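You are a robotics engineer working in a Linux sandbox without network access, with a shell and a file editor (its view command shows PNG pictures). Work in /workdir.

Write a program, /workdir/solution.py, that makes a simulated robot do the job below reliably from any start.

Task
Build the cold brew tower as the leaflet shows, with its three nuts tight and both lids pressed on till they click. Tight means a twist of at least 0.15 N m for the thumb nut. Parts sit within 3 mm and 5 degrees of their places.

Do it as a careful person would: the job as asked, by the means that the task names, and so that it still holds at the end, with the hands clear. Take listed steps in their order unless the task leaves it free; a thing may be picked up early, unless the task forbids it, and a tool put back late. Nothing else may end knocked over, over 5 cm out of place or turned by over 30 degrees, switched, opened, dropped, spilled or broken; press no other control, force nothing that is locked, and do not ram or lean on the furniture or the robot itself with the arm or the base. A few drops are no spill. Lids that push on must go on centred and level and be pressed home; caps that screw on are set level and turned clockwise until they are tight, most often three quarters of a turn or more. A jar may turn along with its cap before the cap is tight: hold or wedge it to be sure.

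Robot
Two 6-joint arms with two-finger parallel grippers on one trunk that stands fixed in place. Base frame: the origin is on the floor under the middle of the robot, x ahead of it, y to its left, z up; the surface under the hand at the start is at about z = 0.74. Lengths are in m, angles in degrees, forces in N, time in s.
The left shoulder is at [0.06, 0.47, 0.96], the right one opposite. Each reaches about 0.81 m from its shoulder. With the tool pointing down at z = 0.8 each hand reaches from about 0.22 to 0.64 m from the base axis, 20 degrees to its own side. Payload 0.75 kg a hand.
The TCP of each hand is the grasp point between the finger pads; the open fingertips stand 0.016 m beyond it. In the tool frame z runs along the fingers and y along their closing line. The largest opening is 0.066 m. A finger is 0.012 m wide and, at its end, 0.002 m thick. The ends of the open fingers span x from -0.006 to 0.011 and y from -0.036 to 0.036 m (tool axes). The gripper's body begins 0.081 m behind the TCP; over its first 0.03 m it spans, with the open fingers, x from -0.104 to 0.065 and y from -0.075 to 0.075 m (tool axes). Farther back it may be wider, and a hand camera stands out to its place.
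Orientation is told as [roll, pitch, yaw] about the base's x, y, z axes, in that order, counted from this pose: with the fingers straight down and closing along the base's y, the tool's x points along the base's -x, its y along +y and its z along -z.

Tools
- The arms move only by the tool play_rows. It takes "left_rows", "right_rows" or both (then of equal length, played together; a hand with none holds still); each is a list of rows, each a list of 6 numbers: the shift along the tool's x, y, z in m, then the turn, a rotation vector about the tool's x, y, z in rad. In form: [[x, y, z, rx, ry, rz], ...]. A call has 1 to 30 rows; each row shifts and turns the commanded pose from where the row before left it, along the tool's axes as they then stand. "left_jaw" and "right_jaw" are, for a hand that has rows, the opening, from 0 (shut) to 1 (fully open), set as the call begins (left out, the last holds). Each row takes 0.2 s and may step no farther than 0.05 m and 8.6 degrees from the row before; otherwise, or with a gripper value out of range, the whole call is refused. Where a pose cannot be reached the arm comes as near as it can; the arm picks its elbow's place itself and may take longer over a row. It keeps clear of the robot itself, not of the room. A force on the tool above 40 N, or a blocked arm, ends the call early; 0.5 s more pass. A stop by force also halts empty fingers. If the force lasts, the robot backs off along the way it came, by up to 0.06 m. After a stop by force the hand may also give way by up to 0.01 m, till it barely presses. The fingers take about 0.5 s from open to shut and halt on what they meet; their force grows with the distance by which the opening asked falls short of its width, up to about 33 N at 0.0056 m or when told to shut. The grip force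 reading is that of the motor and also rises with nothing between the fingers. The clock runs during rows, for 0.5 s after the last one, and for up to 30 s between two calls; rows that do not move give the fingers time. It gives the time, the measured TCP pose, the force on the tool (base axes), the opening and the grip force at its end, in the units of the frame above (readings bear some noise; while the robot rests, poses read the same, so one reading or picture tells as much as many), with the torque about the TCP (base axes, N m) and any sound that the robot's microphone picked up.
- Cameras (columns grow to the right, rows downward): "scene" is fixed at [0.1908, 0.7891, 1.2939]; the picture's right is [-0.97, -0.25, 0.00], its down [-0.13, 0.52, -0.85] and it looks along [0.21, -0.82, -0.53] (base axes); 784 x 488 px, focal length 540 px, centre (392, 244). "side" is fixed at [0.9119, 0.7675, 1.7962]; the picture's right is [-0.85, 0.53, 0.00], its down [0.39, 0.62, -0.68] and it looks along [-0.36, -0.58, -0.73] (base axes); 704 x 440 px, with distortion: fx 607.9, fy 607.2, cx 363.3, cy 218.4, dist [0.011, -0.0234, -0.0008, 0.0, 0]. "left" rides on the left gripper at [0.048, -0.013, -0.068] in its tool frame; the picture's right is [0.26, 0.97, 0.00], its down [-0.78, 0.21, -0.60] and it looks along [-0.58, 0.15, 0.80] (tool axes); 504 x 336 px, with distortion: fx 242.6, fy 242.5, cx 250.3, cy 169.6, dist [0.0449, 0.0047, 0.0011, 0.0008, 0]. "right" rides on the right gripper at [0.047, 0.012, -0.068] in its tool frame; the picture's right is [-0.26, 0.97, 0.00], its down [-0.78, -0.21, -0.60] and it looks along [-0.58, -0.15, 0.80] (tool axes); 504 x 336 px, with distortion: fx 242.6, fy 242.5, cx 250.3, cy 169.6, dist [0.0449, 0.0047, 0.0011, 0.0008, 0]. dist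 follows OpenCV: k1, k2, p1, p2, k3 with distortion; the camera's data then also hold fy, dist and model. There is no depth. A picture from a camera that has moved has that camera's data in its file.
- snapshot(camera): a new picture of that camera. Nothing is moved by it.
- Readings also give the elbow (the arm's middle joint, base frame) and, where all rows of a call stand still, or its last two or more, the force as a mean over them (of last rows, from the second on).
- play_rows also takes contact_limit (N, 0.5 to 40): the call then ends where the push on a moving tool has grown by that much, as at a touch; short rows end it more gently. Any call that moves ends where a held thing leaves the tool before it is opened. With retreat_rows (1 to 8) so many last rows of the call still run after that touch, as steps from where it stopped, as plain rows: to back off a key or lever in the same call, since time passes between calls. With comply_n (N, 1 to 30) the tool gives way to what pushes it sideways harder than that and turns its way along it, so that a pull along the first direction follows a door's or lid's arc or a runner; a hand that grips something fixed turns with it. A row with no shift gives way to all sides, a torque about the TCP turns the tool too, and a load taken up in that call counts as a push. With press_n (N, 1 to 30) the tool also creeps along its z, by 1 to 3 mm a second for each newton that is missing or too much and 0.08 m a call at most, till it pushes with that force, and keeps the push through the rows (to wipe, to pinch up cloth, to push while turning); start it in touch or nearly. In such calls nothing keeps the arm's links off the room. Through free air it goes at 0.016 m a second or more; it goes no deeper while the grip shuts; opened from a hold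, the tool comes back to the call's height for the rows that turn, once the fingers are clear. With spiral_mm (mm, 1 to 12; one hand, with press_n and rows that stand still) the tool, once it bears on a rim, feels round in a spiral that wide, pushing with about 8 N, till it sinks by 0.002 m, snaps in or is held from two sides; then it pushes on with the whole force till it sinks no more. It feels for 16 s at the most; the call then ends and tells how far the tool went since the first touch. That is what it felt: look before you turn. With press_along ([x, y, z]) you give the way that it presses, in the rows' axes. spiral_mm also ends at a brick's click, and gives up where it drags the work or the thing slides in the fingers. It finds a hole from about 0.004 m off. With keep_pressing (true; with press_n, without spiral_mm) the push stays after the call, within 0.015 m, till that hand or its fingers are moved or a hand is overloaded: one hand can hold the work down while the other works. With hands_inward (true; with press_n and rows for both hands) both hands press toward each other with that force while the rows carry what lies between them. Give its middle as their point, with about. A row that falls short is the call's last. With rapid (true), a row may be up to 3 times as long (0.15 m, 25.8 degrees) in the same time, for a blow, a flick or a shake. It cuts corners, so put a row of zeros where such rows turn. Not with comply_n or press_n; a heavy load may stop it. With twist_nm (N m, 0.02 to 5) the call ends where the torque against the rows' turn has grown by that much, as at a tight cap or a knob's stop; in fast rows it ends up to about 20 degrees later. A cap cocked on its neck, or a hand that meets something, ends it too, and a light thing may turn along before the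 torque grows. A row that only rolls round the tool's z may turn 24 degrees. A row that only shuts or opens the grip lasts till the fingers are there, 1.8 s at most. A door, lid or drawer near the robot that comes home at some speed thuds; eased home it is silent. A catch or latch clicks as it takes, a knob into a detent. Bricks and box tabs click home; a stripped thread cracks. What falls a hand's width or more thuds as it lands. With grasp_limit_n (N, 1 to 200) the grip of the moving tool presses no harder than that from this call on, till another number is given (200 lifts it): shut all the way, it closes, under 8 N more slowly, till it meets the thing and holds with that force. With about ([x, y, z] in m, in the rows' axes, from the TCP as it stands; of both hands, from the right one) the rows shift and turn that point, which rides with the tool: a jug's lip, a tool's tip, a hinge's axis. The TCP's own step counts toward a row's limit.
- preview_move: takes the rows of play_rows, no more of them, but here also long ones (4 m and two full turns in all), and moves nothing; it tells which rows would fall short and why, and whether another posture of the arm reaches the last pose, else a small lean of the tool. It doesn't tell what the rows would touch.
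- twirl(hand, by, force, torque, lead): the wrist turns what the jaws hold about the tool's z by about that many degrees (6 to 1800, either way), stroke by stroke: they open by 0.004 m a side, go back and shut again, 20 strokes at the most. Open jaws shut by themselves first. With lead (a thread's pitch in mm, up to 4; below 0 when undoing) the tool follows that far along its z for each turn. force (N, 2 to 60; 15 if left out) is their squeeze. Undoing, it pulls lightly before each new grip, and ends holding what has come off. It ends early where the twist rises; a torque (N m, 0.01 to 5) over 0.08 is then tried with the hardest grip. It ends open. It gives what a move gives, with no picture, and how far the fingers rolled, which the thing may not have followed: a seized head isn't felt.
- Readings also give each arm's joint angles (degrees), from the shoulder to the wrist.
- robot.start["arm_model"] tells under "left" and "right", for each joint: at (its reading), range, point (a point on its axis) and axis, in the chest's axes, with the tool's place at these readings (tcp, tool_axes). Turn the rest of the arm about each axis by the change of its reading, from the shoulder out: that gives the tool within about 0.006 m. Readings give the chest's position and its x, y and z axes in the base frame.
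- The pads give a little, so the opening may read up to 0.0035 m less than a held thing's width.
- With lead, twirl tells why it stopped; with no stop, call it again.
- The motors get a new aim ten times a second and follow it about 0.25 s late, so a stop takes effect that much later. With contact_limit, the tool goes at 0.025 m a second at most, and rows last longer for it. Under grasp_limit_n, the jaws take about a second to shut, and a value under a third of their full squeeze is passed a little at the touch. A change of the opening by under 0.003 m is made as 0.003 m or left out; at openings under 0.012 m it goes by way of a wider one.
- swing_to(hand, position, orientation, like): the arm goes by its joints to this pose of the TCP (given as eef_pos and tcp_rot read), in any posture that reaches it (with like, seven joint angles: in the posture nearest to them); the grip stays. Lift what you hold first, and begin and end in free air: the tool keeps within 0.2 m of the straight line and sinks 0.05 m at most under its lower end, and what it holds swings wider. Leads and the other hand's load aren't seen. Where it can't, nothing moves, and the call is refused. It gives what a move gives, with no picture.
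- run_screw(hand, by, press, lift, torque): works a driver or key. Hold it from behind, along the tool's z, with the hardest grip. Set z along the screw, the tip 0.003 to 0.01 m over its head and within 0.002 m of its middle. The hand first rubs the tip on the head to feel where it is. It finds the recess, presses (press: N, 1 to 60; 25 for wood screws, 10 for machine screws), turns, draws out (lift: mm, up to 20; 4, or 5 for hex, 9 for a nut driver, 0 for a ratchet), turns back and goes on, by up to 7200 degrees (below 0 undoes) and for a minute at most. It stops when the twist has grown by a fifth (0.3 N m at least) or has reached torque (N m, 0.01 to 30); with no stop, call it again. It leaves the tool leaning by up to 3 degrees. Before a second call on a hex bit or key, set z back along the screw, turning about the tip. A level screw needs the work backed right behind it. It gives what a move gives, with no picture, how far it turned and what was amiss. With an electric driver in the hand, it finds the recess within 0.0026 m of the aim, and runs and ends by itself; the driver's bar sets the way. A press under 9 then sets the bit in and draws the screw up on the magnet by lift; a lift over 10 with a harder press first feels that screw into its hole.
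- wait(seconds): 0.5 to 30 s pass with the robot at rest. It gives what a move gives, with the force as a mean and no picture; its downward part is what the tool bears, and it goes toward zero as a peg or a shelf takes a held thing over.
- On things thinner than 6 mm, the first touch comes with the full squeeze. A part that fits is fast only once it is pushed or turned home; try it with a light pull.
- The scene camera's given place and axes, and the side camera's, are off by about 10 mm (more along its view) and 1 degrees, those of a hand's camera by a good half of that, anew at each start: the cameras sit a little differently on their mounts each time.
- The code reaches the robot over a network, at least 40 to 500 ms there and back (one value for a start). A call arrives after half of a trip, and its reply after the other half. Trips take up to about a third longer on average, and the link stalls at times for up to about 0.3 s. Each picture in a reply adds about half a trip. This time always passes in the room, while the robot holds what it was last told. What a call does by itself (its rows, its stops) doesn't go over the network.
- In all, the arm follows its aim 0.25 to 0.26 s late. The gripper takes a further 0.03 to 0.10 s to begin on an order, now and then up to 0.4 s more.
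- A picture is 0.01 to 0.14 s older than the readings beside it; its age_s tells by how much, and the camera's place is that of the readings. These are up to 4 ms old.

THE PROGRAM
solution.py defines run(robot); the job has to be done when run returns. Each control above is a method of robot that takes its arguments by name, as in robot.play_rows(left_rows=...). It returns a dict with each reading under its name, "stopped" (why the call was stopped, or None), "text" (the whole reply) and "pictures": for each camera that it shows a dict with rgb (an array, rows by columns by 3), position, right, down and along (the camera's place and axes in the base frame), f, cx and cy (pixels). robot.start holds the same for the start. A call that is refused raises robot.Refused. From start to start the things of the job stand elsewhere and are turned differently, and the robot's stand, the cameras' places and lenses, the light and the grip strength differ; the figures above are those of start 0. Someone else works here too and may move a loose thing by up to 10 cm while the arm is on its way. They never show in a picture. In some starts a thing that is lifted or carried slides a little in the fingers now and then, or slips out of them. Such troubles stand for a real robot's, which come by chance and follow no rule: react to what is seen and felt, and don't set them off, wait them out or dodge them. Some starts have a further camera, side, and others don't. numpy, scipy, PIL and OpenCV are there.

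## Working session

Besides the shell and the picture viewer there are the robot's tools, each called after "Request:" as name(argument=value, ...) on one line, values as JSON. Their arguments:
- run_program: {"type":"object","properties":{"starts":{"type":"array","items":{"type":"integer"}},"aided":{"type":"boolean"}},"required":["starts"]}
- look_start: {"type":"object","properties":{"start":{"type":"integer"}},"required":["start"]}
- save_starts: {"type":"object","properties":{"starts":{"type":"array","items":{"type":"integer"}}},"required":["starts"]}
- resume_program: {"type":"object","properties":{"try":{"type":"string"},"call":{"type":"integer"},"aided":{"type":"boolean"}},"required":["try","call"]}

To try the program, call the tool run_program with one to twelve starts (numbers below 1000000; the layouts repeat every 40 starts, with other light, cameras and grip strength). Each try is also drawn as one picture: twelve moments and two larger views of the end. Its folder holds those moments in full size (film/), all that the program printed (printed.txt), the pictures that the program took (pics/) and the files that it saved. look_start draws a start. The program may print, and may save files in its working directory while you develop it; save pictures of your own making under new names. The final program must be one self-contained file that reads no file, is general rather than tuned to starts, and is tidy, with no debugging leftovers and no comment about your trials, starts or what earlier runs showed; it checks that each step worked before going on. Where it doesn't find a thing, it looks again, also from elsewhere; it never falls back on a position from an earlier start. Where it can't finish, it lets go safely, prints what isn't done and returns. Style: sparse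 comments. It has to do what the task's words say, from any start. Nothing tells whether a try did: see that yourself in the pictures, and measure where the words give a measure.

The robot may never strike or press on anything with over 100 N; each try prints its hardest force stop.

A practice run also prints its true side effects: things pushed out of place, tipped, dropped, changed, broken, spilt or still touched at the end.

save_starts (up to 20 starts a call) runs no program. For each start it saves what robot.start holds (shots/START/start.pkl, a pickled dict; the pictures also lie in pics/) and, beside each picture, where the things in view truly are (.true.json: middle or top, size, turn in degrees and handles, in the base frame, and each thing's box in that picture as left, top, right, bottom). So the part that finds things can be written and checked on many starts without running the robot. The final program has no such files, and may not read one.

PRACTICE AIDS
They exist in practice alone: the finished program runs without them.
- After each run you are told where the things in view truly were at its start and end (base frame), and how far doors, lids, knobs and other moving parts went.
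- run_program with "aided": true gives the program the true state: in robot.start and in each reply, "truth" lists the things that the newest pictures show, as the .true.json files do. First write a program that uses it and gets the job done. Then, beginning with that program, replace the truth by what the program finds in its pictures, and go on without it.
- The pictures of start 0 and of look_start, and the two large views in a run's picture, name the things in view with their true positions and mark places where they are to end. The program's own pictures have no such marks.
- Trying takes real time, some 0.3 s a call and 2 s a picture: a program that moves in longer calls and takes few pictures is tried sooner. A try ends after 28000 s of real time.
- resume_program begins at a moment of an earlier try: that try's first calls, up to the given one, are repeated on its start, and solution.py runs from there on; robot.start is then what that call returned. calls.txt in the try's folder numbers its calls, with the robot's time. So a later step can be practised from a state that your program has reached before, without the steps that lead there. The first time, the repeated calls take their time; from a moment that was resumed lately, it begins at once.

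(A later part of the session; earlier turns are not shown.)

```bash
cd /workdir; sed -n '/===== brown lid/,$p' runs/036_start233/say.txt | grep -v "viewpoints" | cut -c1-230 | head -60
```

```text
[273 582 750] ===== brown lid
[280 603 769] inspect brown lid 1.07 [-0.67  0.45  1.  ] [ 336.36 -304.32  744.35]
[280 603 784] plan brown lid right 0.65 (0.0155, 12, 0.018, array([ 34.,  25., 118., -11.,  47., 145.]))
[285 623 797] last look 0.96 0.97 [ 0.   -0.04 -0.15]
[290 630 801] reach [1.97 0.99 1.04] [-2.2 -1.7  0.3]
[291 632 802] reach [-0.18  0.23  0.49] [-0.7  0.8  1.3]
[292 633 804] grip 17.8 [-1.04 -0.46 -0.03]
[294 636 808] in hand 1 [1.05] 1.09 [123.] pad [-0.79 -1.17 -2.08] foot [-0.72 -0.85 -2.09] [-0.05  1.08 -0.23] 17.8 arms [0. 0. 0.]
[294 636 808] bring 0.55 [[60.0, 26.0, 62.0, -0.0, 79.0, 1.0], [60.0, 34.0, 82.0, -0.0, 51.0, 2.0]]
[303 659 839] in hand 7 [0.67 0.52 0.63 0.49 0.46 0.49 0.49] 0.6 [115.  91. 102.] pad [ 0.05  0.02 -0.29] foot [-0.48 -0.58  0.03] [ 0.92 -1.46 -0.83] 17.8 arms [ 1.14 -1.22 -2.77]
[303 659 840] gauge 193/336 7/71 242/447 [0.28 0.77 0.5 ] tower [-1.71  4.08 -0.87] [-0.01  0.   -0.12] local [-0.1   0.07 -0.01] foot [-0.06 -0.03 -0.02]
[315 689 878] in hand 7 [0.82 0.68 0.69 0.61 0.57 0.4  0.64] 0.68 [131.  80. 148.] pad [-0.08  0.14 -0.18] foot [ 0.27  0.15 -0.44] [-1.04  0.8  -0.54] 17.8 arms [ 1.47 -1.89 -1.3 ]
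[315 689 880] gauge 251/355 214/587 585/1021 [0.28 0.64 0.7 ] tower [-0.65  0.57  1.25] [ 0.01  0.04 -0.11] local [-0.33 -0.12  0.14] foot [ 0.07 -0.04 -0.07]
[315 689 880] off [-1.91 -2.46 13.96] 1.7 0.48
[318 696 886] probed [ 0.08 -0.36 12.38] [ 1.47  1.44 -2.26] [ 0.5 -0.5  7.6]
[327 715 917] in hand 3 [0.85 0.62 0.81] 0.76 [122. 160.  98.] pad [-0.04 -0.04  0.09] foot [-0.13  0.19  0.19] [ 0.29  0.84 -0.44] 17.8 arms [-1.16 -0.56 -1.59]
[327 715 917] gauge 243/341 197/546 579/978 [0.26 0.74 0.65] tower [ 2.86 -2.43 -0.17] [0.02 0.05 0.01] local [-0.11  0.21 -0.14] foot [-0.02  0.04  0.09]
[327 715 917] in? [ 5.64 -1.48  0.96]
[337 737 947] in hand 7 [0.79 0.57 0.71 0.51 0.42 0.52 0.48] 0.66 [113. 105. 129.] pad [-0.09  0.34  0.4 ] foot [ 0.42  0.05 -0.03] [-1.65  0.13 -0.35] 17.8 arms [-2.75  3.72 -0.55]
[337 737 947] gauge 222/353 207/603 670/978 [0.5  0.75 0.72] tower [ 0.17 -5.25  0.79] [ 0.05  0.02 -0.04] local [-0.23  1.05 -0.29] foot [-0.23 -0.28 -0.21]
[337 737 947] off [-1.75  9.2  22.95] 0.7 0.47
[344 749 960] probed [-0.39  0.63 12.46] [-0.03  1.47 -2.56] [-1.5 -1.7  6.3]
[353 768 994] in hand 7 [0.7  0.7  0.78 0.69 0.49 0.52 0.65] 0.79 [127. 123.  93.] pad [ 0.12 -0.21  0.1 ] foot [-0.01  0.36  0.3 ] [ 0.71  1.4  -0.16] 17.8 arms [-4.05  0.69 -1.74]
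[353 768 996] gauge 265/353 166/478 671/996 [0.42 0.72 0.79] tower [ 3.21  1.29 -1.31] [ 0.03  0.05 -0.  ] local [-0.47 -0.68 -0.29] foot [-0.04  0.03  0.07]
[353 768 996] in? [ 4.63 -6.39  1.83]
[363 791 1030] in hand 7 [0.79 0.55 0.74 0.56 0.43 0.45 0.44] 0.77 [119.  97. 125.] pad [0.08 0.23 0.15] foot [ 0.3   0.02 -0.04] [-0.8  -0.02 -0.33] 17.8 arms [-3.81  1.   -1.73]
[363 791 1031] gauge 236/330 236/601 638/964 [0.58 0.69 0.67] tower [-0.81  0.32  0.74] [-0.01  0.03  0.2 ] local [-2.08 -0.18 -0.55] foot [-0.14 -0.08 -0.05]
[363 791 1031] off [ 0.55  2.19 25.52] 0.6 0.41
[369 802 1044] probed [-0.25  0.34 12.09] [-0.44  0.04 -8.45] [0.9 1.  1.9]
[378 820 1080] in hand 7 [0.68 0.69 0.66 0.64 0.44 0.42 0.64] 0.64 [110. 124.  96.] pad [ 0.58  1.24 -2.24] foot [-0.14 -1.44 -2.17] [ 0.09 -7.15  0.48] 17.8 arms [-2.71  1.3   0.44]
[378 820 1080] gauge 198/332 207/457 650/974 [0.59 0.77 0.64] tower [1.22 0.68 1.13] [ 0.02 -0.01 -0.34] local [-2.8  -0.8   0.28] foot [-0.4  -0.13 -0.25]
[378 820 1080] in? [  2.38 -12.72   7.46]
[379 826 1087] lower -2 [ 0.47 -0.07  1.27] [-4.1 -5.9  0.1]
[386 840 1105] ODD play_rows {'heard': 'thud'}
[388 842 1108] tower 0.83 [0.83 0.84] [528. 525.] [2.4 0.6 0.5] [-0.05 -0.13  0.13] 0.44 arms [-1.25 -0.5   0.6 ]
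[388 842 1108] CHECK brown lid 0.17 [-2.48 -4.46 -2.05] [-1.24 -0.41]
[393 855 1120] tower 0.81 [0.83 0.84 0.85 0.72] [528. 521. 523. 522.] [0.67 0.04 0.21] [-0.04 -0.1   0.02] 0.35 arms [-0.59 -0.33  1.04]
[393 855 1120] CHECK brown lid 0.11 [-0.08 -1.57  0.76] [-1.37 -1.4 ]
[393 855 1133] hangs 0.17 [ 1.42 -0.56  7.83] 24.353816780769918 [0.17 0.17 0.17 0.16 0.16 0.15 0.15 0.14]
[393 855 1133] TROUBLE Trouble("the brown lid isn't in its place")
[402 894 1156] tower 0.74 [0.74 0.73] [483. 516.] [ 0.15  1.83 -0.33] [-0.03 -0.    0.19] 0.36 arms [-0.46  2.79 -0.71]
[402 894 1157] tower 0.74 [0.74 0.73] [483. 516.] [ 0.   -0.   -0.19] [-0.02 -0.    0.01] 0.36 arms [-0.47  2.79 -0.88]
[402 894 1158] tower 0.74 [0.74 0.73] [483. 516.] [ 0.   -0.01 -0.11] [-0.02 -0.   -0.  ] 0.37 arms [-0.47  2.78 -0.96]
[406 904 1166] tower 0.74 [0.75 0.73] [563. 598.] [-1.18  0.13 -0.37] [ 0.03  0.04 -0.1 ] 0.39 arms [-1.52  1.19  0.18]
[406 904 1166] CHECK brown lid 0.14 [-1.56 -0.46  3.06] [-0.99 -1.24]
[417 928 1190] tower 0.74 [0.74 0.73 0.79 0.68] [567. 599. 640. 455.] [-0.28 -0.05 -0.21] [ 0.02  0.02 -0.03] 0.41 arms [-1.79  1.55 -0.22]
[417 928 1190] CHECK brown lid 0.16 [-0.07  1.9  -1.01] [-2.15 -2.68]
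[417 928 1203] hangs 0.16 [1.95 0.55 8.45] 22.51264252806993 [0.16 0.16 0.16 0.15 0.15 0.15 0.15 0.15]
[434 977 1237] guesses [(np.float64(0.54), 'brown lid', [265.0, -70.0, 752.0], 0, 0), (np.float64(0.22), 'brown lid', [256.0, -53.0, 754.0], 0, 0), (np.float64(0.09), 'brown lid', [265.0, -132.0, 750.0], 0, 0), (np.float64(0.08), 
[434 977 1245] stock 0.16 doubt ['brown lid'] wanted ['brown lid'] found []
[452 1020 1275] guesses [(np.float64(0.54), 'brown lid', [266.0, -70.0, 754.0], 0, 0), (np.float64(0.26), 'brown lid', [257.0, -53.0, 754.0], 0, 0), (np.float64(0.1), 'brown lid', [211.0, -227.0, 752.0], 0, 0), (np.float64(0.09), 
[452 1020 1287] stock 0.25 doubt ['brown lid'] wanted ['brown lid'] found []
[486 1092 1346] guesses [(np.float64(0.54), 'brown lid', [266.0, -70.0, 754.0], 0, 0), (np.float64(0.2), 'brown lid', [687.0, -588.0, 754.0], 0, 0), (np.float64(0.17), 'brown lid', [650.0, 306.0, 751.0], 0, 0), (np.float64(0.14), 
[486 1092 1446] guesses [(np.float64(0.48), 'cup', [640.0, -281.0, 773.0], 0, 0), (np.float64(0.46), 'cup', [663.0, -11.0, 757.0], 97, 4), (np.float64(0.43), 'cup', [663.0, -11.0, 757.0], 97, 4), (np.float64(0.37), 'cup', [658.0, 
[486 1092 1485] stock 2.0 doubt ['brown lid', 'cup'] wanted ['brown lid', 'cup'] found []
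[486 1092 1485] TROUBLE Trouble('the brown lid is nowhere to be seen')
[492 1140 1515] tower 0.74 [0.73 0.75] [478. 522.] [ 2.33 -0.75  0.5 ] [ 0.   -0.06  0.01] 0.35 arms [-0.15  2.09 -1.04]
[492 1140 1515] tower 0.74 [0.73 0.75] [478. 522.] [0.01 0.01 0.31] [-0.   -0.04  0.  ] 0.31 arms [-0.14  2.09 -0.79]
[492 1140 1515] tower 0.74 [0.72 0.75] [478. 522.] [ 0.03 -0.02  0.15] [-0.01 -0.04  0.01] 0.28 arms [-0.12  2.08 -0.66]
[496 1151 1525] tower 0.79 [0.79 0.79] [479. 481.] [-1.86  1.07 -0.71] [-0.    0.03 -0.19] 0.31 arms [-1.49  1.81 -1.04]
```

```bash
cd /workdir; sed -n '/===== needle/,$p' runs/036_start235/say.txt | grep -v "viewpoints" | cut -c1-200 | head -60; grep -E "FILTER|filter plan" runs/036_start*/say.txt | cut -c9-120
```

```text
[1800 3463 7987] ===== needle
[1806 3476 7997] inspect needle 0.92 [ 0.06 -1.46 -0.63] [ 438.92 -475.16  741.52]
[1806 3476 7998] plan needle right 0.49 (0.0, 19, 0.086, array([  -7.,   26.,  100.,   13.,   70., -145.]))
[1810 3482 8002] last look 0.86 1.05 [-0.54 -0.02 -0.42]
[1815 3488 8005] reach [19.48  2.06  4.74] [4.3 0.1 0.2]
[1816 3489 8006] reach [19.19  2.05  4.22] [5.  1.4 0. ]
[1817 3490 8006] reach [19.01  1.54  4.22] [3.7 0.4 0.8]
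[1819 3493 8008] grip 0.0 [18.67  1.43  4.16]
[1820 3494 8008] TROUBLE Trouble("the needle wasn't caught")
[1831 3518 8024] tower 0.71 [0.68 0.74] [ 956. 1024.] [ 0.48 -1.2   0.76] [-0.06  0.08 -0.21] 0.34 arms [0.07 0.46 0.58]
[1831 3518 8025] tower 0.7 [0.67 0.74] [ 957. 1024.] [-0.05  0.04  0.48] [-0.05  0.05  0.03] 0.41 arms [0.04 0.49 0.98]
[1831 3518 8026] tower 0.7 [0.67 0.74] [ 955. 1024.] [ 0.   -0.02  0.25] [-0.02  0.03 -0.01] 0.45 arms [0.05 0.47 1.15]
[1835 3531 8035] inspect needle 0.85 [-0.05 -0.43 -0.37] [ 438.33 -475.62  740.72]
[1835 3531 8036] plan needle right 0.48 (0.0, 20, 0.086, array([  7.,  26., 101., -15.,  68., 147.]))
[1840 3545 8045] last look 0.89 0.98 [ 0.85 -0.9  -0.09]
[1845 3550 8048] reach [18.64  2.6   7.87] [1.6 0.2 1.2]
[1846 3551 8049] reach [18.46  2.6   7.77] [1.5 0.6 1.1]
[1847 3552 8049] reach [18.72  2.61  7.47] [1.9 1.  0.9]
[1849 3555 8051] grip 0.0 [18.33  1.47  6.69]
[1850 3556 8051] TROUBLE Trouble("the needle wasn't caught")
[1862 3584 8069] tower 0.69 [0.72 0.67] [1022. 1074.] [-0.43  0.01  0.24] [ 0.01 -0.02 -0.12] 0.42 arms [-0.66 -0.12  1.75]
[1862 3584 8070] tower 0.69 [0.72 0.67] [1022. 1074.] [-0.01  0.01  0.14] [ 0.   -0.01  0.01] 0.41 arms [-0.66 -0.12  1.86]
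[1862 3584 8071] tower 0.69 [0.72 0.67] [1022. 1074.] [0.   0.   0.08] [ 0.   -0.01 -0.  ] 0.41 arms [-0.65 -0.12  1.91]
[1867 3599 8082] inspect needle 0.88 [0.89 0.47 0.41] [ 440.07 -476.05  741.03]
[1867 3599 8083] plan needle right 0.48 (0.0, 23, 0.086, array([  9.,  11., 126., -34.,  32.,  79.]))
[1871 3605 8088] last look 0.88 1.02 [ 0.34  0.09 -0.01]
[1876 3611 8091] reach [20.64  5.05  4.6 ] [ 3.3 -0.1  8. ]
[1878 3613 8093] last look 0.92 1.28 [ 0.56 -0.56 -0.16]
[1883 3619 8097] reach [23.67  6.79  7.03] [ 5.2  0.9 10.2]
[1884 3619 8097] TROUBLE Trouble("the needle wasn't caught")
[1895 3642 8113] tower 0.74 [0.72 0.76] [1036.  914.] [-0.08 -0.33  0.11] [ 0.01 -0.01  0.06] 0.39 arms [-0.65  0.34  1.13]
[1895 3642 8114] tower 0.74 [0.72 0.76] [1036.  910.] [0.02 0.01 0.04] [ 0.   -0.01 -0.  ] 0.38 arms [-0.69  0.25  1.29]
[1895 3642 8115] tower 0.74 [0.72 0.76] [1036.  915.] [-0.02 -0.01  0.05] [ 0.   -0.01 -0.  ] 0.38 arms [-0.64  0.35  1.19]
[1900 3656 8125] inspect needle 0.84 [-0.93 -0.05  0.02] [ 440.03 -476.56  740.88]
[1900 3656 8127] plan needle right 0.48 (0.0, 18, 0.086, array([ -10.,   18.,  114.,   23.,   52., -121.]))
[1904 3662 8131] last look 0.86 1.07 [0.07 0.65 0.07]
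[1909 3668 8135] reach [24.24 -0.42 10.78] [ 6.6 -0.9  4.5]
[1910 3669 8136] reach [24.14 -0.42 10.68] [ 6.6 -1.   5.1]
[1911 3670 8137] reach [24.13 -0.4  10.68] [ 6.8 -1.4  4.5]
[1913 3673 8139] grip 0.0 [19.08 -0.88  7.05]
[1914 3674 8140] TROUBLE Trouble("the needle wasn't caught")
[1926 3701 8160] tower 0.72 [0.73 0.71] [1039. 1066.] [-0.    0.32  0.03] [-0.01 -0.    0.07] 0.38 arms [-0.83 -0.46  2.03]
[1926 3701 8160] tower 0.72 [0.72 0.72] [1039. 1066.] [0.01 0.02 0.03] [-0.01 -0.01  0.  ] 0.39 arms [-0.88 -0.5   2.05]
[1926 3701 8161] tower 0.72 [0.73 0.71] [1039. 1066.] [-0.01 -0.01  0.02] [-0.01 -0.   -0.  ] 0.39 arms [-0.83 -0.46  2.07]
[1931 3715 8172] inspect needle 0.9 [-1.    0.2  -0.01] [ 439.09 -475.71  740.93]
[1931 3715 8173] plan needle right 0.48 (0.0, 23, 0.086, array([ 12.,  15., 121., -34.,  44., 115.]))
[1935 3722 8178] last look 0.83 1.03 [-0.86 -0.74  0.07]
[1940 3728 8182] reach [22.63  4.61  7.17] [2.9 1.2 7.1]
[1942 3729 8184] last look 0.89 1.16 [-0.41 -1.85 -0.56]
[1947 3735 8188] reach [24.62  5.74  8.92] [ 3.   0.9 10.5]
[1948 3736 8188] TROUBLE Trouble("the needle wasn't caught")
[1959 3758 8205] tower 0.73 [0.72 0.74] [1033.  949.] [ 0.08 -0.09 -0.12] [ 0.01  0.   -0.1 ] 0.38 arms [-0.59  0.42  1.75]
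[1959 3758 8206] tower 0.72 [0.72 0.71] [1033.  947.] [-0.01  0.03 -0.08] [-0.03  0.01 -0.07] 0.41 arms [-0.6   0.32  2.13]
[1959 3758 8208] tower 0.72 [0.72 0.71] [1033.  944.] [ 0.01 -0.   -0.05] [-0.01  0.    0.01] 0.42 arms [-0.61  0.32  2.05]
[1963 3770 8217] inspect needle 0.92 [-0.43  2.98  0.53] [ 437.38 -475.33  740.98]
[1963 3770 8218] plan needle right 0.48 (0.0, 25, 0.086, array([-11.,  10., 130.,  40.,  28., -82.]))
[1967 3778 8224] last look 0.98 1.03 [0.24 0.3  0.09]
[1972 3784 8228] reach [18.2  -0.43  1.8 ] [1.9 0.7 2.4]
[1973 3785 8228] reach [17.19  0.07  1.79] [ 0.  -0.2 -1.7]
[1974 3786 8229] reach [17.19 -0.02  1.79] [ 0.6  0.9 -1.4]
_start224/say.txt:[1910 4509 9813] FILTER True [-1.09 -2.89 -0.  ]
_start224/say.txt:[1913 4520 9819] filter plan right 4.2 94
_start224/say.txt:[1938 4579 9873] FILTER True [-1.23  0.25 -0.  ]
_start226/say.txt:[1679 3369 7707] FILTER True [ 1.45 -2.34 -0.  ]
_start226/say.txt:[1683 3380 7712] filter plan right 4.1 94
_start226/say.txt:[1703 3416 7753] FILTER True [ 0.6  -0.96 -0.  ]
_start227/say.txt:[1889 4023 8708] FILTER True [-1.51 -1.14 -0.  ]
_start228/say.txt:[1899 3872 8390] FILTER True [ 0.27 -2.18 -0.  ]
_start228/say.txt:[1900 3879 8394] filter plan right 4.1 94
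_start228/say.txt:[1920 3919 8452] FILTER True [-0.25  0.07 -0.  ]
_start229/say.txt:[1928 3726 8115] FILTER True [-0.46 -2.23 -0.  ]
_start229/say.txt:[1932 3737 8121] filter plan right 3.8 95
_start229/say.txt:[1950 3767 8156] FILTER True [ 0.2  -0.28 -0.  ]
_start230/say.txt:[2155 3963 8396] FILTER True [-0.63 -0.52 -0.  ]
_start231/say.txt:[2054 4240 8638] FILTER True [ 1.37 -0.5  -0.  ]
_start232/say.txt:[1693 3810 8041] FILTER True [-0.07 -0.74 -0.  ]
_start234/say.txt:[1783 3671 8260] FILTER True [-1.37  0.51 -0.  ]
```

```bash
cd /workdir; ls; wc -l src/*.py; cat src/k_tower.py
```

```text
__pycache__
dev
pics
runs
shots
solution.py
src
src_024
src_027
src_029
src_031
src_035
src_036
start0
t_geo.py
t_list.py
   193 src/a_kin.py
   179 src/b_space.py
   204 src/c_arm.py
   285 src/d_view.py
   118 src/e_parts.py
   206 src/f_fit.py
   176 src/g_find.py
   185 src/h_bench.py
    91 src/i_grips.py
   332 src/j_hands.py
   718 src/k_tower.py
  2687 total


# ---------------------------------------------------------------- the tower

Step = collections.namedtuple("Step", "name mate place entry")


def step(name, mate, height, entry, where=(0, 0, 0)):
    """A part's foot ends at a height in its mate's frame; they first meet when it is higher by entry. Both in mm."""
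    return Step(name, mate, where + height * MM * UP, entry * MM)


LEAFLET = [step("coaster", "base", 16.3, 4), step("beaker", "coaster", 9.3, 3.7), step("brown lid", "beaker", 52, 8),
           *(step("sleeve", "base", 20, 215, post) for post in POSTS), step("shelf", "base", 115, 120),
           step("cup", "shelf", -12.3, 20.3), step("filter", "cup", 23, 41),
           *(step("sleeve", "base", 123, 112, post) for post in POSTS), step("shelf", "base", 218, 17),
           *(step("nut", "base", 231.5, 3.5, post) for post in POSTS),
           step("tank", "shelf", -8, 16), step("pale lid", "tank", 64, 8), step("needle", "pale lid", -58.3, 74.5)]
IN_TOWER = np.array([2 * MM, 2 * MM, 2 * MM, 2 * DEG, 2 * DEG, DEG])
AS_BUILT = np.array([2 * MM, 2 * MM, MM, 0.15 * DEG, 0.15 * DEG, 1.5 * DEG])
LOOSELY = np.array([MM, MM, 0.5 * MM, 0, 0, 0])
FINGERTIP = np.array([8.5, 0, 16]) * MM
ROD_TIP = turned([(0, 3, 190, 235)], [(2.3, 235)])
NUT_TRAVEL, OVER_NUT, PITCH = 5.5 * MM, 26 * MM, MM
# Twists as read, in N m; the wrist's own friction is about 0.06 of them.
SNUG, TIGHT = 0.15, 0.21
POST_GRIPS = grips(0, 70, 18, 34, 15, range(55, 86, 10)) + grips(0, 190, 18, 34, 15, (70, 80, 90), 0.7)
KNOB_GRIP, KNOB_DEPTH = grips(0, 60.5, 12.6, 21, 10, (92, 93, 94, 95, 96))[0], 0.07


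def touching(arm, tilt, tip):
    """The pose in the tool of a level face that the fingertips touch."""
    return seat_in(arm, Grip(), tilt, tip)


class Builder(Hands):
    """The leaflet's steps."""

    def mate(self, step):
        return [part for part in self.built if part.name == step.mate][-1]

    def target(self, step):
        return self.mate(step).pose @ frame(None, step.place)

    def whole(self):
        base = self.built[0]
        solid = [part.shape.at(carry(inverse(base.seat), part.place)) for part in self.built[1:] if not part.shape.glass]
        return Thing("tower", base.seat, sum(solid, base.shape), self.built)

    def entrance(self, step):
        """A stand-in for what a part meets as it goes in."""
        mate = self.mate(step)
        if step.mate != "base" or step.name == "coaster":
            return Thing(mate.name, mate.seat, covers=[mate])
        tips = [ROD_TIP.at(post) for post in POSTS if step.name == "shelf" or norm((post - step.place)[:2]) < MM]
        return Thing("rods", mate.seat, sum(tips[1:], tips[0]), [mate])

    def refit_tower(self, views, scale=1):
        """Moves all that is built onto the first arm's views, and each view onto it; tells whether they show it."""
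        for view in views:
            view.locate()
        whole, things = self.whole(), self.known()
        others = [view for view in views if view.arm is not views[0].arm]
        undo = remember([*self.built, *views])
        was = whole.seat  #D
        tower = Play(whole, AS_BUILT * [scale, scale, 1, 1, 1, scale], [whole, *self.built])
        plays = [tower, Play(whole, BETWEEN_ARMS, others), *(Play(whole, PER_VIEW, [view]) for view in views)]
        for play, own in zip(plays, ([view for view in views if view not in others], others, *([view] for view in views))):
            seek([play], [whole], own, things)
        found, sought = refine(plays, [whole], views, things)
        say('tower', round(share_of(found, sought), 2), (found / np.maximum(sought, 1))[0], sought[0], (whole.place - was[:3, 3]) * 1000, np.degrees(to_rotvec(whole.seat[:3, :3] @ was[:3, :3].T)), round(np.degrees(lean(whole.seat)), 2), 'arms', plays[1].used[:3] * 2.5); keep('tower', views, [whole], self)  #D
        if found.sum() < 0.45 * sought.sum():
            undo()
        return found.sum() > 0.45 * sought.sum() - 15

    def confirm_tower(self, views):
        if not (self.refit_tower(views) or self.refit_tower(views, 3)):
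            raise Trouble("the tower isn't where it was")

    def find_tower(self):
        base = self.built[0]
        if len(self.built) == 1:
            return self.inspect(base)
        views = []
        for arm in self.arms:
            self.park(arm.partner)
            views += self.watch(arm, base, 1, (45, 60))
        if not any([self.refit_tower(views, scale) for scale in (6, 2, 1)]):
            raise Trouble("the tower isn't where it was")

    def way_to_post(self, arm, grip, poses, post):
        """The mark and the tool's poses of the best way to hold a post while the base goes through some poses."""
        base, start, spaces, options = self.built[0], self.built[0].seat, [], []
        for base.seat in (poses[0], poses[-1]):
            spaces.append(self.space(arm, width=grip.opening, other=len(poses) == 1))
        base.seat = start
        for tilt, swing in itertools.product(grip.tilts, range(-80, 81, 10)):
            places = carry(poses, post[None])[:, 0]
            tools = frame(turn(2, bearing(places[0] - SHOULDER[arm.hand]) + swing * DEG), places) @ inverse(seat_in(arm, grip, tilt))
            before = tools[0] @ frame(None, -0.04 * UP)
            path = trace(arm.hand, [before, *tools])
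            if path is not None:
                ends = (way_down(space, tool, 0.0).mark for space, tool in zip([spaces[0], *spaces], [before, *tools[[0, -1]]]))
                options.append((min(comfort(path), *ends) - abs(swing) / 400, tools))
        return max(options, key=lambda option: option[0], default=(0, None))

    def hold_post(self, arm, grip, tool, depth=0.04):
        base = self.built[0]
        tool = inverse(base.seat) @ tool
        arm.jaws(grip.opening)
        self.travel(arm, joints(arm.hand, base.seat @ tool @ frame(None, -depth * UP)))
        self.confirm_tower([arm.look()])
        arm.way_out = -(depth + 0.01) * UP
        arm.line(base.seat @ tool, 0.05)
        arm.settle(base.seat @ tool, 1.2 * MM, 2)
        arm.jaws(0, grip.force)
        say('post', arm.hand, arm.width * 1000)  #D
        if abs(arm.width - grip.width) > 4 * MM:
            raise Trouble("the post wasn't caught")

    def leave_post(self, arm, grip):
        arm.jaws(grip.opening)
        self.back_out(arm)

    def stand(self):
        """Slides the base to where both arms reach over it, with a rod towards each shoulder."""
        base, lead = self.built[0], np.array([8 * MM, 8 * MM, 9 * DEG])
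        for attempt in range(6):
            self.inspect(base)
            spots = [spot for spot in self.free_spots(0.088, self.built)
                     if self.room_at(np.linspace(base.place, spot, 12)[2:], self.built).min() > 0.08] + [base.place]
            spot = min(spots, key=lambda spot: np.abs(spot[:2] - [0.335, -0.02]).sum())
            yaw = wrap(bearing(base.seat[:, 0]), 120 * DEG)
            base.seat = frame(turn(2, yaw), base.place)
            miss = np.r_[(spot - base.place)[:2], -yaw]
            say('stand', base.place * 1000, round(np.degrees(yaw), 1), 'to', spot * 1000)  #D
            if (np.abs(miss) < [0.011, 0.011, 8 * DEG] * np.array(max(1, attempt / 2))).all():
                return
            *beyond, angle = np.clip(miss, -lead, lead) * min(attempt, 0.8)
            self.slide(frame(turn(2, angle), [*spot[:2] + beyond, base.place[2]]))
        raise Trouble("the base doesn't go where it is wanted")

    def slide(self, target):
        """Draws the base along by a rod in each hand, or with one hand if the other can't reach."""
        base, grip = self.built[0], grips(0, 58, 6, 26, 200, range(45, 76, 10))[0]
        poses = np.concatenate([[base.seat], blend(base.seat, target, 24)])
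        plans = {arm: self.way_to_post(arm, grip, poses, post) for arm, post in zip(self.arms, POSTS[1:])}
        say('slide', [round(p[0], 2) for p in plans.values()])  #D
        plans = {arm: tools for arm, (mark, tools) in plans.items() if mark > 0.25}
        if not plans:
            raise Trouble("the base is out of reach")
        self.park(next(iter(plans)).partner)
        for arm, tools in plans.items():
            self.hold_post(arm, grip, base.seat @ inverse(poses[0]) @ tools[0])
        next(iter(plans)).send(*(arm.orders(trace(arm.hand, tools[1:], arm.q)) for arm, tools in plans.items()))
        base.seat = target
        for arm in plans:
            self.leave_post(arm, grip)

    def vantage(self, arm, step, shun):
        """Two postures from which the other arm best sees how this arm's load lies against the tower."""
        load, things = arm.load, self.known()
        near = abs(self.astray_by(load, step)[1] - step.entry) < 0.025
        parts, size = (load, self.entrance(step) if near else self.whole()), 5 + (load.name == "shelf")

        def gain(view):
            plays = [Play(load, np.repeat([3 * MM, 3 * DEG], 3)), Play(load, BETWEEN_ARMS, [view])]
            slopes = np.vstack([edge_points(part, view, things)[3] @ np.hstack([play.effect(part, view) for play in plays])
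                                for part in parts])
            both = 0.2 * slopes.T @ slopes + np.diag(np.repeat([0, 1], 6))
            return (both[:6, :6] - both[:6, 6:] @ np.linalg.solve(both[6:, 6:], both[6:, :6]))[:size, :size]

        arm.partner.open_wide()
        return self.viewpoints(arm.partner, load.place - 0.03 * UP * (not near), 2, (50, 65, 78, 90),
                               (0.15, 0.19, 0.24, 0.3), gain, shun)

    def gauge(self, arm, step, postures=()):
        """Measures the load against the tower, from other postures if need be; gives those that served."""
        shun = []
        for _ in range(3):
            postures = postures or self.vantage(arm, step, shun)
            others = self.views_from(arm.partner, postures)
            if self.relate(arm, step, arm.look(), others):
                return postures
            shun, postures = shun + postures, []
        raise Trouble(f"the {arm.load.name} and the tower can't be made out")

    def relate(self, arm, step, own, others):
        """Puts the tower where this arm's load would meet it, by views of both; tells whether they show them."""
        load, views, things = arm.load, [own, *others], self.known()
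        plays = self.regard(arm, own, others)
        whole, entrance, undo = self.whole(), self.entrance(step), remember(self.built)
        was, foot = whole.seat, load.seat  #D
        tower, local = Play(whole, AS_BUILT * [1.3, 1.3, 2, 1, 1, 1], [whole, entrance, *self.built]), Play(entrance, LOOSELY)
        seek([tower], [whole], others or views, things)
        for play in plays[2:]:
            seek([play], [load, whole], play.members, things, [0.6])
        seek([local], [entrance], views, things, [0.7])
        found, sought = refine([*plays, tower, local], [load, entrance, whole], views, things, [1, 1, 0.3])
        say('gauge', *(f'{f.sum():.0f}/{s.sum():.0f}' for f, s in zip(found, sought)), (found[2] / np.maximum(sought[2], 1)), 'tower', (whole.place - was[:3, 3]) * 1000, np.degrees(to_rotvec(whole.seat[:3, :3] @ was[:3, :3].T)), 'local', local.used[:3], 'foot', (inverse(foot) @ load.seat)[:3, 3] * 1000); keep('gauge', views, [load, self.mate(step)], self)  #D
        if not plays or share_of(found[2], sought[2]) < 0.4:
            undo()
            return False
        miss = entrance.place - self.mate(step).place
        for part in self.built:
            part.seat = shifted(part.seat, miss)
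        return True

    def astray_by(self, part, step):
        """How far a part is beside and above its place, and how much it leans."""
        off = inverse(self.target(step)) @ part.pose
        return norm(off[:2, 3]), off[2, 3], lean(off)

    def snapped(self):
        return any("snap" in arm.heard for arm in self.arms)

    def bring(self, arm, step):
        """Holds the load just over where it enters its mate."""
        load = arm.load
        for _ in range(3):
            way = self.way_in(arm, self.target(step))
            say('bring', round(way.mark, 2), None if way.path is None else np.degrees(way.path[[0, -1]]).round().tolist())  #D
            if way.mark < 0.08:
                break
            self.travel(arm, way.path[0])
            arm.ahead, planned = way.path, way.mark
            if self.astray_by(load, step)[1] > step.entry + 0.035:
                self.gauge(arm, step)
            else:
                self.regard(arm, arm.look())
            way = self.way_in(arm, self.target(step), way.tool)
            if way.mark > max(0.05, min(0.5 * planned, 0.25)):
                self.make_room(arm, way.path)
                arm.line(shifted(way.tool, max(self.astray_by(load, step)[1], step.entry + 0.012) * UP))
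                arm.line(shifted(way.tool, (step.entry + 0.012) * UP))
                return
        raise Awkward(f"no way to bring the {load.name} in")

    def insert(self, arm, step):
        """Feels the held part into its mate; whenever it stands on the rim, it is measured afresh and aimed a little aside."""
        load, watcher, postures = arm.load, arm.partner, []
        shallow, deep = np.maximum(step.entry - np.array([0.007, 0.012]), -1.5 * MM)
        inside = max(step.entry - 4.5 * MM, step.entry / 2)
        self.bring(arm, step)
        for attempt in range(16):
            postures = self.gauge(arm, step, postures if attempt % 3 else [])
            holes = carry(load.seat, POSTS * (load.name == "shelf"))
            way = self.way_in(arm, self.target(step), arm.pose)
            say('off', (load.place - self.target(step)[:3, 3]) * 1000, round(np.degrees(apart(arm.pose, way.tool)[1]), 1), round(way.mark, 2))  #D
            if way.mark < 0.02 or apart(arm.pose, way.tool)[1] > 8 * DEG:
                self.get_clear(arm)
                self.bring(arm, step)
                postures = []
                continue
            if self.make_room(arm, way.path):
                postures = []
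            target, stray = self.target(step), np.clip(0.25 * (attempt - 2), 0, 1.2)
            aside = frame(turn(2, 0.6 * stray * np.sin(1.9 * attempt) * DEG), stray * MM * heading(2.4 * attempt))
            tool = target @ aside @ inverse(target) @ way.tool
            if apart(arm.pose, tool)[1] > 2 * DEG:
                arm.line(shifted(tool, (step.entry + 0.008) * UP), 0.04)
            arm.settle(shifted(tool, (step.entry + 0.004) * UP), 0.5 * MM, 6, holes)
            was = load.place - self.target(step)[:3, 3]  #D
            arm.line(shifted(tool, shallow * UP), 0.025)
            if deep < shallow and self.astray_by(load, step)[1] < inside + 1.2 * MM:
< truncated lines 295-450 >
...* UP), FINGERTIP + arm.fingers, force)
            say('force', force, (carry(arm.pose, FINGERTIP) - carry(tool, FINGERTIP)) * 1000, arm.force, arm.heard)  #D
            if self.snapped() or norm(arm.force) > 34:
                break
        arm.line(shifted(tool, 0.01 * UP), 0.03)
        self.get_clear(arm)

    def close(self, step):
        self.add(step)
        try:
            if not self.snapped():
                self.press()
        finally:
            lid = self.built.pop()
        if not self.snapped():
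            raise Trouble(f"the {lid.name} doesn't snap on")
        self.built.append(lid)

    def draw_by_lid(self, lid, within):
        """Tells whether the beaker stands in the middle; if it doesn't, draws it there by its lid."""
        base, coaster, beaker = self.built
        views = self.watch(self.nearest_arm(lid.place), lid, 2, (30, 45, 60))
        self.confirm_tower(views)
        lid.seat = shifted(beaker.seat, LEAFLET[2].place)
        seen = likeness(lid, views, self.things, STANDING) > 0.55
        off = (lid.place - beaker.place) * [1, 1, 0] * seen
        beaker.seat = shifted(beaker.seat, off)
        lid.seat, middle = shifted(beaker.seat, LEAFLET[2].place), (base.place + coaster.place) / 2
        off = (lid.place - middle) * [1, 1, 0]
        say('MIDDLE', seen, off * 1000, (lid.place - base.place) * 1000); keep('middle', views, [lid], self)  #D
        if not seen or norm(off) < within:
            return seen
        mark, grip, way, arm = self.best_plan(lid, shifted(lid.pose, -off))
        say('middle plan', arm.hand, round(mark, 2), grip and grip.aside)  #D
        if mark > 0.15:
            was = lid.seat
            try:
                self.grasp(arm, lid, grip, way, views)
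                arm.settle(shifted(arm.pose, 0.5 * MM * UP - off), 0.4 * MM, 4, PAD)
                beaker.seat = shifted(beaker.seat, -off)
            finally:
                if arm.load:
                    self.let_go(arm)
                lid.seat = was
        return False

    def draw_beaker(self, within):
        lid = self.built.pop()
        try:
            return self.draw_by_lid(lid, within)
        finally:
            lid.seat, lid.astray = self.target(LEAFLET[2]), False
            self.built.append(lid)

    def ways_to_knob(self, disc):
        """The ways to the filter's knob between two sleeves: clearance, arm and the tool's pose."""
        for arm in self.arms:
            space = self.space(arm, width=KNOB_GRIP.opening)
            for tilt, gap, swing in itertools.product(KNOB_GRIP.tilts, (-120, 0, 120), range(-9, 10, 3)):
                tool = disc.pose @ frame(turn(2, (gap + swing) * DEG)) @ inverse(seat_in(arm, KNOB_GRIP, tilt))
                path = trace(arm.hand, [tool @ frame(None, -KNOB_DEPTH * UP), tool])
                if path is not None and comfort(path) > 0.4:
                    yield min(map(space.clearance, path)), arm, tool

    def draw_filter(self, within):
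        """Tells whether the filter stands in the middle; if it doesn't, draws it there by its knob, from the side."""
        base, disc = self.built[0], next(part for part in self.built if part.name == "filter")
        self.park(self.left)
        views = self.watch(self.right, disc, 2, (60, 70, 80))
        self.confirm_tower(views)
        middle = base.seat @ frame(None, carry(inverse(base.seat), disc.place) * UP)
        disc.seat = middle
        seen = likeness(disc, views, self.things, STANDING) > 0.55
        off = (disc.place - middle[:3, 3]) * [1, 1, 0] * seen
        disc.seat = shifted(middle, off)
        say('FILTER', seen, off * 1000); keep('filter', views, [disc], self)  #D
        if not seen or norm(off) < within:
            return seen
        self.park(self.right)
        room, arm, tool = max(self.ways_to_knob(disc), key=lambda way: way[0], default=(0, None, None))
        say('filter plan', arm and arm.hand, round(room * 1000, 1), arm and round(np.degrees(lean(tool @ frame(DOWN)))))  #D
        if room > 1.5 * MM:
            self.hold_post(arm, KNOB_GRIP, tool, KNOB_DEPTH)
            arm.settle(shifted(arm.pose, MM * UP - off), 0.4 * MM, 4, PAD)
            self.leave_post(arm, KNOB_GRIP)
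            disc.seat = middle
        return False

    def centre(self, name, draw, limits):
        """Later steps may shove a loosely fitting part aside; it is drawn back till a look finds it within a limit in mm."""
        limits = iter(limits)
        if not self.persist(lambda: any(draw(limit * MM) for limit in limits)):
            print(f"The {name} may stand off the tower's middle.")

    def swing_round(self, arm, tool, axis, way, space, most):
        """The joints' path as far as the tool can go round an upright axis, one way or the other."""
        path, back = [joints(arm.hand, tool, arm.q if arm.load else None)], shifted(tool, -axis)
        while path[0] is not None and 5 * len(path) <= most:
            q = joints(arm.hand, shifted(frame(turn(2, way * 5 * DEG * len(path))) @ back, axis), path[-1])
            if q is None or comfort(q[None]) < 0.4 or len(path) % 3 == 0 and space.clearance(q) < 0.008:
                break
            path.append(q)
        return path

    def start_thread(self, arm, nut):
        """Turns a nut that was just set on; gives the way back."""
        space = self.space(arm, self.built, load=False)
        tool = shifted(aligned(arm.pose, nut, frame(None, nut.place)), -1.5 * MM * UP)
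        path = self.swing_round(arm, tool, nut.place, -1, space, 45)
        say('start thread', 5 * len(path) - 5)  #D
        arm.follow(path, 0.12)
        return path[::-1]

    def stroke_for(self, arm, nut):
        """The worth of an arm's best stroke on a nut, and its tool's poses, as seen from the nut."""
        options, space = [(0, None)], self.space(arm, self.built, width=0.04, other=False)
        for tilt in np.radians([0, 4, 8, 12, 16, 22, 30, 40]):
            tool = frame(turn(2, bearing(nut.place - SHOULDER[arm.hand]))) @ inverse(seat_in(arm, GRIPS["nut"][0], tilt))
            back, on = (5 * len(self.swing_round(arm, shifted(tool, nut.place), nut.place, way, space, 105)) - 10 for way in (1, -1))
            angles = np.radians(np.arange(back, -on - 1, -5))
            stroke = frame(turn(2, angles), np.outer(angles - back * DEG, UP) * PITCH / (2 * np.pi)) @ tool
            if min(back, on) >= 0 and len(stroke) >= 8 and way_down(space, shifted(stroke[len(stroke) // 2], nut.place), OVER_NUT).mark > 0.15:
                options.append(((back + on) / (1 + 2 * tilt), stroke))
        return max(options, key=lambda option: option[0])

    def plan_screwing(self, nut):
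        """The arm that turns a nut and its stroke, and the grip and pose with which the other holds another post."""
        base, plans = self.built[0], []
        posts = [post for post in POSTS if norm((carry(base.seat, post) - nut.place)[:2]) > 0.02]
        for arm in self.arms:
            worth, stroke = self.stroke_for(arm, nut)
            arm.ahead = trace(arm.hand, shifted(stroke[::3], nut.place)) if worth else []
            for grip, post in itertools.product(POST_GRIPS, posts) if worth else ():
                mark, tools = self.way_to_post(arm.partner, grip, base.seat[None], post)
                if mark > 0.12:
                    plans.append((worth * min(0.3 + mark, 1) * grip.worth, arm, stroke, grip, tools[0]))
                    say('  hold', arm.hand, round(worth), 5 * len(stroke), round(grip.height, 2), round(mark, 2)) if not REC else 0  #D
            arm.ahead = []
        if not plans:
            raise Trouble("no way to turn the nut and hold the tower")
        return max(plans, key=lambda plan: plan[0])[1:]

    def keep_track(self, nut, view, slack):
        """Measures a nut on its rod; the tower is taken to have moved only as far as the slack doesn't explain."""
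        was = nut.seat
        if fit(nut, [view], self.things, np.repeat([2 * MM, 0], 3))[0] < 0.4:
            nut.seat = was
            raise Trouble("the nut can't be made out")
        aside = (nut.place - was[:3, 3]) * [1, 1, 0]
        say('nut seen', aside * 1000)  #D
        nut.seat = shifted(nut.seat, -aside)
        for part in self.built:
            part.seat = shifted(part.seat, aside * max(0, 1 - slack / (norm(aside) + 1e-9)))

    def wind_back(self, arm, nut, stroke, index):
        here = np.argmin([apart(arm.pose, pose)[1] for pose in stroke])
        arm.follow(trace(arm.hand, shifted(stroke[spaced(here, index, 1).round().astype(int)], nut.place), arm.q))

    def grip_nut(self, arm, nut, stroke, index, slack):
        self.wind_back(arm, nut, stroke, index)
        self.keep_track(nut, arm.look(), slack)
        arm.settle(shifted(stroke[index], nut.place), 1.2 * MM, 1, PAD)
        arm.jaws(0)
        if abs(arm.width - GRIPS["nut"][0].width) > 4 * MM:
            raise Trouble("the nut wasn't caught")

    def spin(self, arm, nut, stroke):
        """One long stroke; tells whether the nut resisted. The wrist springs back from a stop, which leaves the nut loose."""
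        self.grip_nut(arm, nut, stroke, 0, 2 * MM)
        try:
            arm.follow(trace(arm.hand, shifted(stroke, nut.place - 0.5 * MM * UP), arm.q), rest=0, twist_nm=0.09)
            resisted = arm.twist > SNUG
        except Halted as halt:
            if "torque" not in str(halt) and "left the tool" not in str(halt):
                raise
            resisted = True
        say('turn', round(np.degrees(apart(arm.pose, stroke[0])[1])), 'of', 5 * len(stroke) - 5, int(resisted), 'h', round((nut.place[2] - self.built[0].place[2]) * 1000, 1), 'tz', round(arm.twist, 3), round(arm.width * 1000, 1), arm.force, arm.heard)  #D
        arm.jaws(0.04)
        return resisted

    def tighten(self, arm, nut, stroke):
        """Small turns with a fresh grip, till the fingers slide; gives the greatest twist that the nut stood."""
        middle, felt = len(stroke) // 2, [0.0]
        self.grip_nut(arm, nut, stroke, middle, 0.0)
        with contextlib.suppress(Halted):
            for angle in np.radians(range(4, 29, 4)):
                arm.line(shifted(frame(turn(2, -angle)) @ stroke[middle], nut.place), 0.04, rest=0)
                felt.append(arm.twist)
                if felt[-1] > 0.36 or max(felt) > max(felt[-1] + 0.02, 0.19):
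                    break
        say('tighten', np.round(np.array(felt[1:]) * 100), round(arm.width * 1000, 1), 'h', round((nut.place[2] - self.built[0].place[2]) * 1000, 1), arm.heard)  #D
        arm.jaws(0.04)
        return max(felt)

    def screw(self, step):
        """Turns a nut down in strokes, while the other hand holds a post, till it stands twist after twist."""
        nut, firm = self.built[-1], 0
        for arm in self.arms:
            self.park(arm)
        arm, stroke, grip, hold = self.plan_screwing(nut)
        helper, middle = arm.partner, len(stroke) // 2
        say('screw', arm.hand, round(np.degrees(lean(stroke[0] @ frame(DOWN)))), 5 * len(stroke), 'hold', grip.height)  #D
        self.hold_post(helper, grip, hold)
        arm.jaws(0.04)
        self.travel(arm, joints(arm.hand, shifted(stroke[middle], nut.place + OVER_NUT * UP)))
        self.keep_track(nut, arm.look(), 0.0)
        arm.line(shifted(stroke[middle], nut.place), 0.04)
        resisted = False
        for _ in range(16 + 9 * 72 // len(stroke)):
            if resisted:
                twist = self.tighten(arm, nut, stroke)
                firm, resisted = firm + (twist > TIGHT) + 0.5 * (twist > TIGHT + 0.06), twist > SNUG
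            else:
                firm, resisted = 0, self.spin(arm, nut, stroke)
            if firm >= 3:
                break
        self.wind_back(arm, nut, stroke, middle)
        self.get_clear(arm)
        self.leave_post(helper, grip)
        self.find_tower()
        if not self.sits(arm, nut, step._replace(place=step.place - NUT_TRAVEL * UP), 2 * MM) or firm < 3:
            raise Trouble("the nut doesn't get tight")

    def recover(self, keep=False):
        """Frees the hands, and empties them unless they may keep what they hold."""
        self.unseen = []
        for arm in self.arms:
            arm.ahead, arm.bias = [], np.zeros(6)
            if not arm.load and arm.width < 0.03:
                arm.jaws(arm.width + 0.016)
        empty = [arm for arm in self.arms if not arm.load]
        for arm in 2 * empty:
            self.back_out(arm)
            if self.space(arm).clearance(arm.q) < 0.012:
                self.get_clear(arm)
            with contextlib.suppress(Trouble):
                self.park(arm)
        for arm in self.arms:
            if arm.load:
                self.get_clear(arm)
        for arm in empty:
            self.park(arm)
        for arm in self.arms:
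            if arm.load and not keep:
                self.set_down(arm)

    def persist(self, action, *arguments):
        """Does something, and after a mishap sets things right and does it again."""
        trouble = None
        for attempt in range(8):
            try:
                if attempt:
                    self.recover(attempt % 3 and not isinstance(trouble, Awkward))
                    if self.built:
                        self.find_tower()
                return action(*arguments)
            except Exception as error:
                say('TROUBLE', repr(error) if isinstance(error, Trouble) else _tb.format_exc())  #D
                print(f"Mishap: {error}")
                trouble = error
        raise Trouble(trouble)

    def carry_out(self, step):
        for arm in self.arms:
            arm.heard = ""
        self.persist({"coaster": self.lay_coaster, "brown lid": self.close, "pale lid": self.close}.get(step.name, self.add), step)
        if step.name == "brown lid":
            self.centre("beaker", self.draw_beaker, (1.5, 1.7, 2.0, 2.4, 2.8))
        if step.name == "nut":
            self.persist(self.screw, step)
        if step.name == "needle":
            self.centre("filter", self.draw_filter, (2.1, 2.2, 2.5, 2.8))

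    def finish(self):
        for _ in range(3):
            try:
                self.recover()
                for arm in self.arms:
                    self.park(arm)
                return
            except Exception as error:
                print(f"While clearing the hands: {error}")


def run(robot):
    builder, steps = Builder(robot), list(LEAFLET)
    try:
        builder.wake()
        builder.persist(builder.calibrate)
        builder.persist(builder.prepare)
        while steps:
            checkpoint(builder, str(len(LEAFLET) - len(steps))); say('=====', steps[0].name)  #D
            builder.carry_out(steps[0])
            print(f"Done: {steps.pop(0).name}")
        print("The tower is built.")
    except Exception as error:
        print(f"Stopped: {error}. Not done: {', '.join(step.name for step in steps)}.")
    builder.finish()
```

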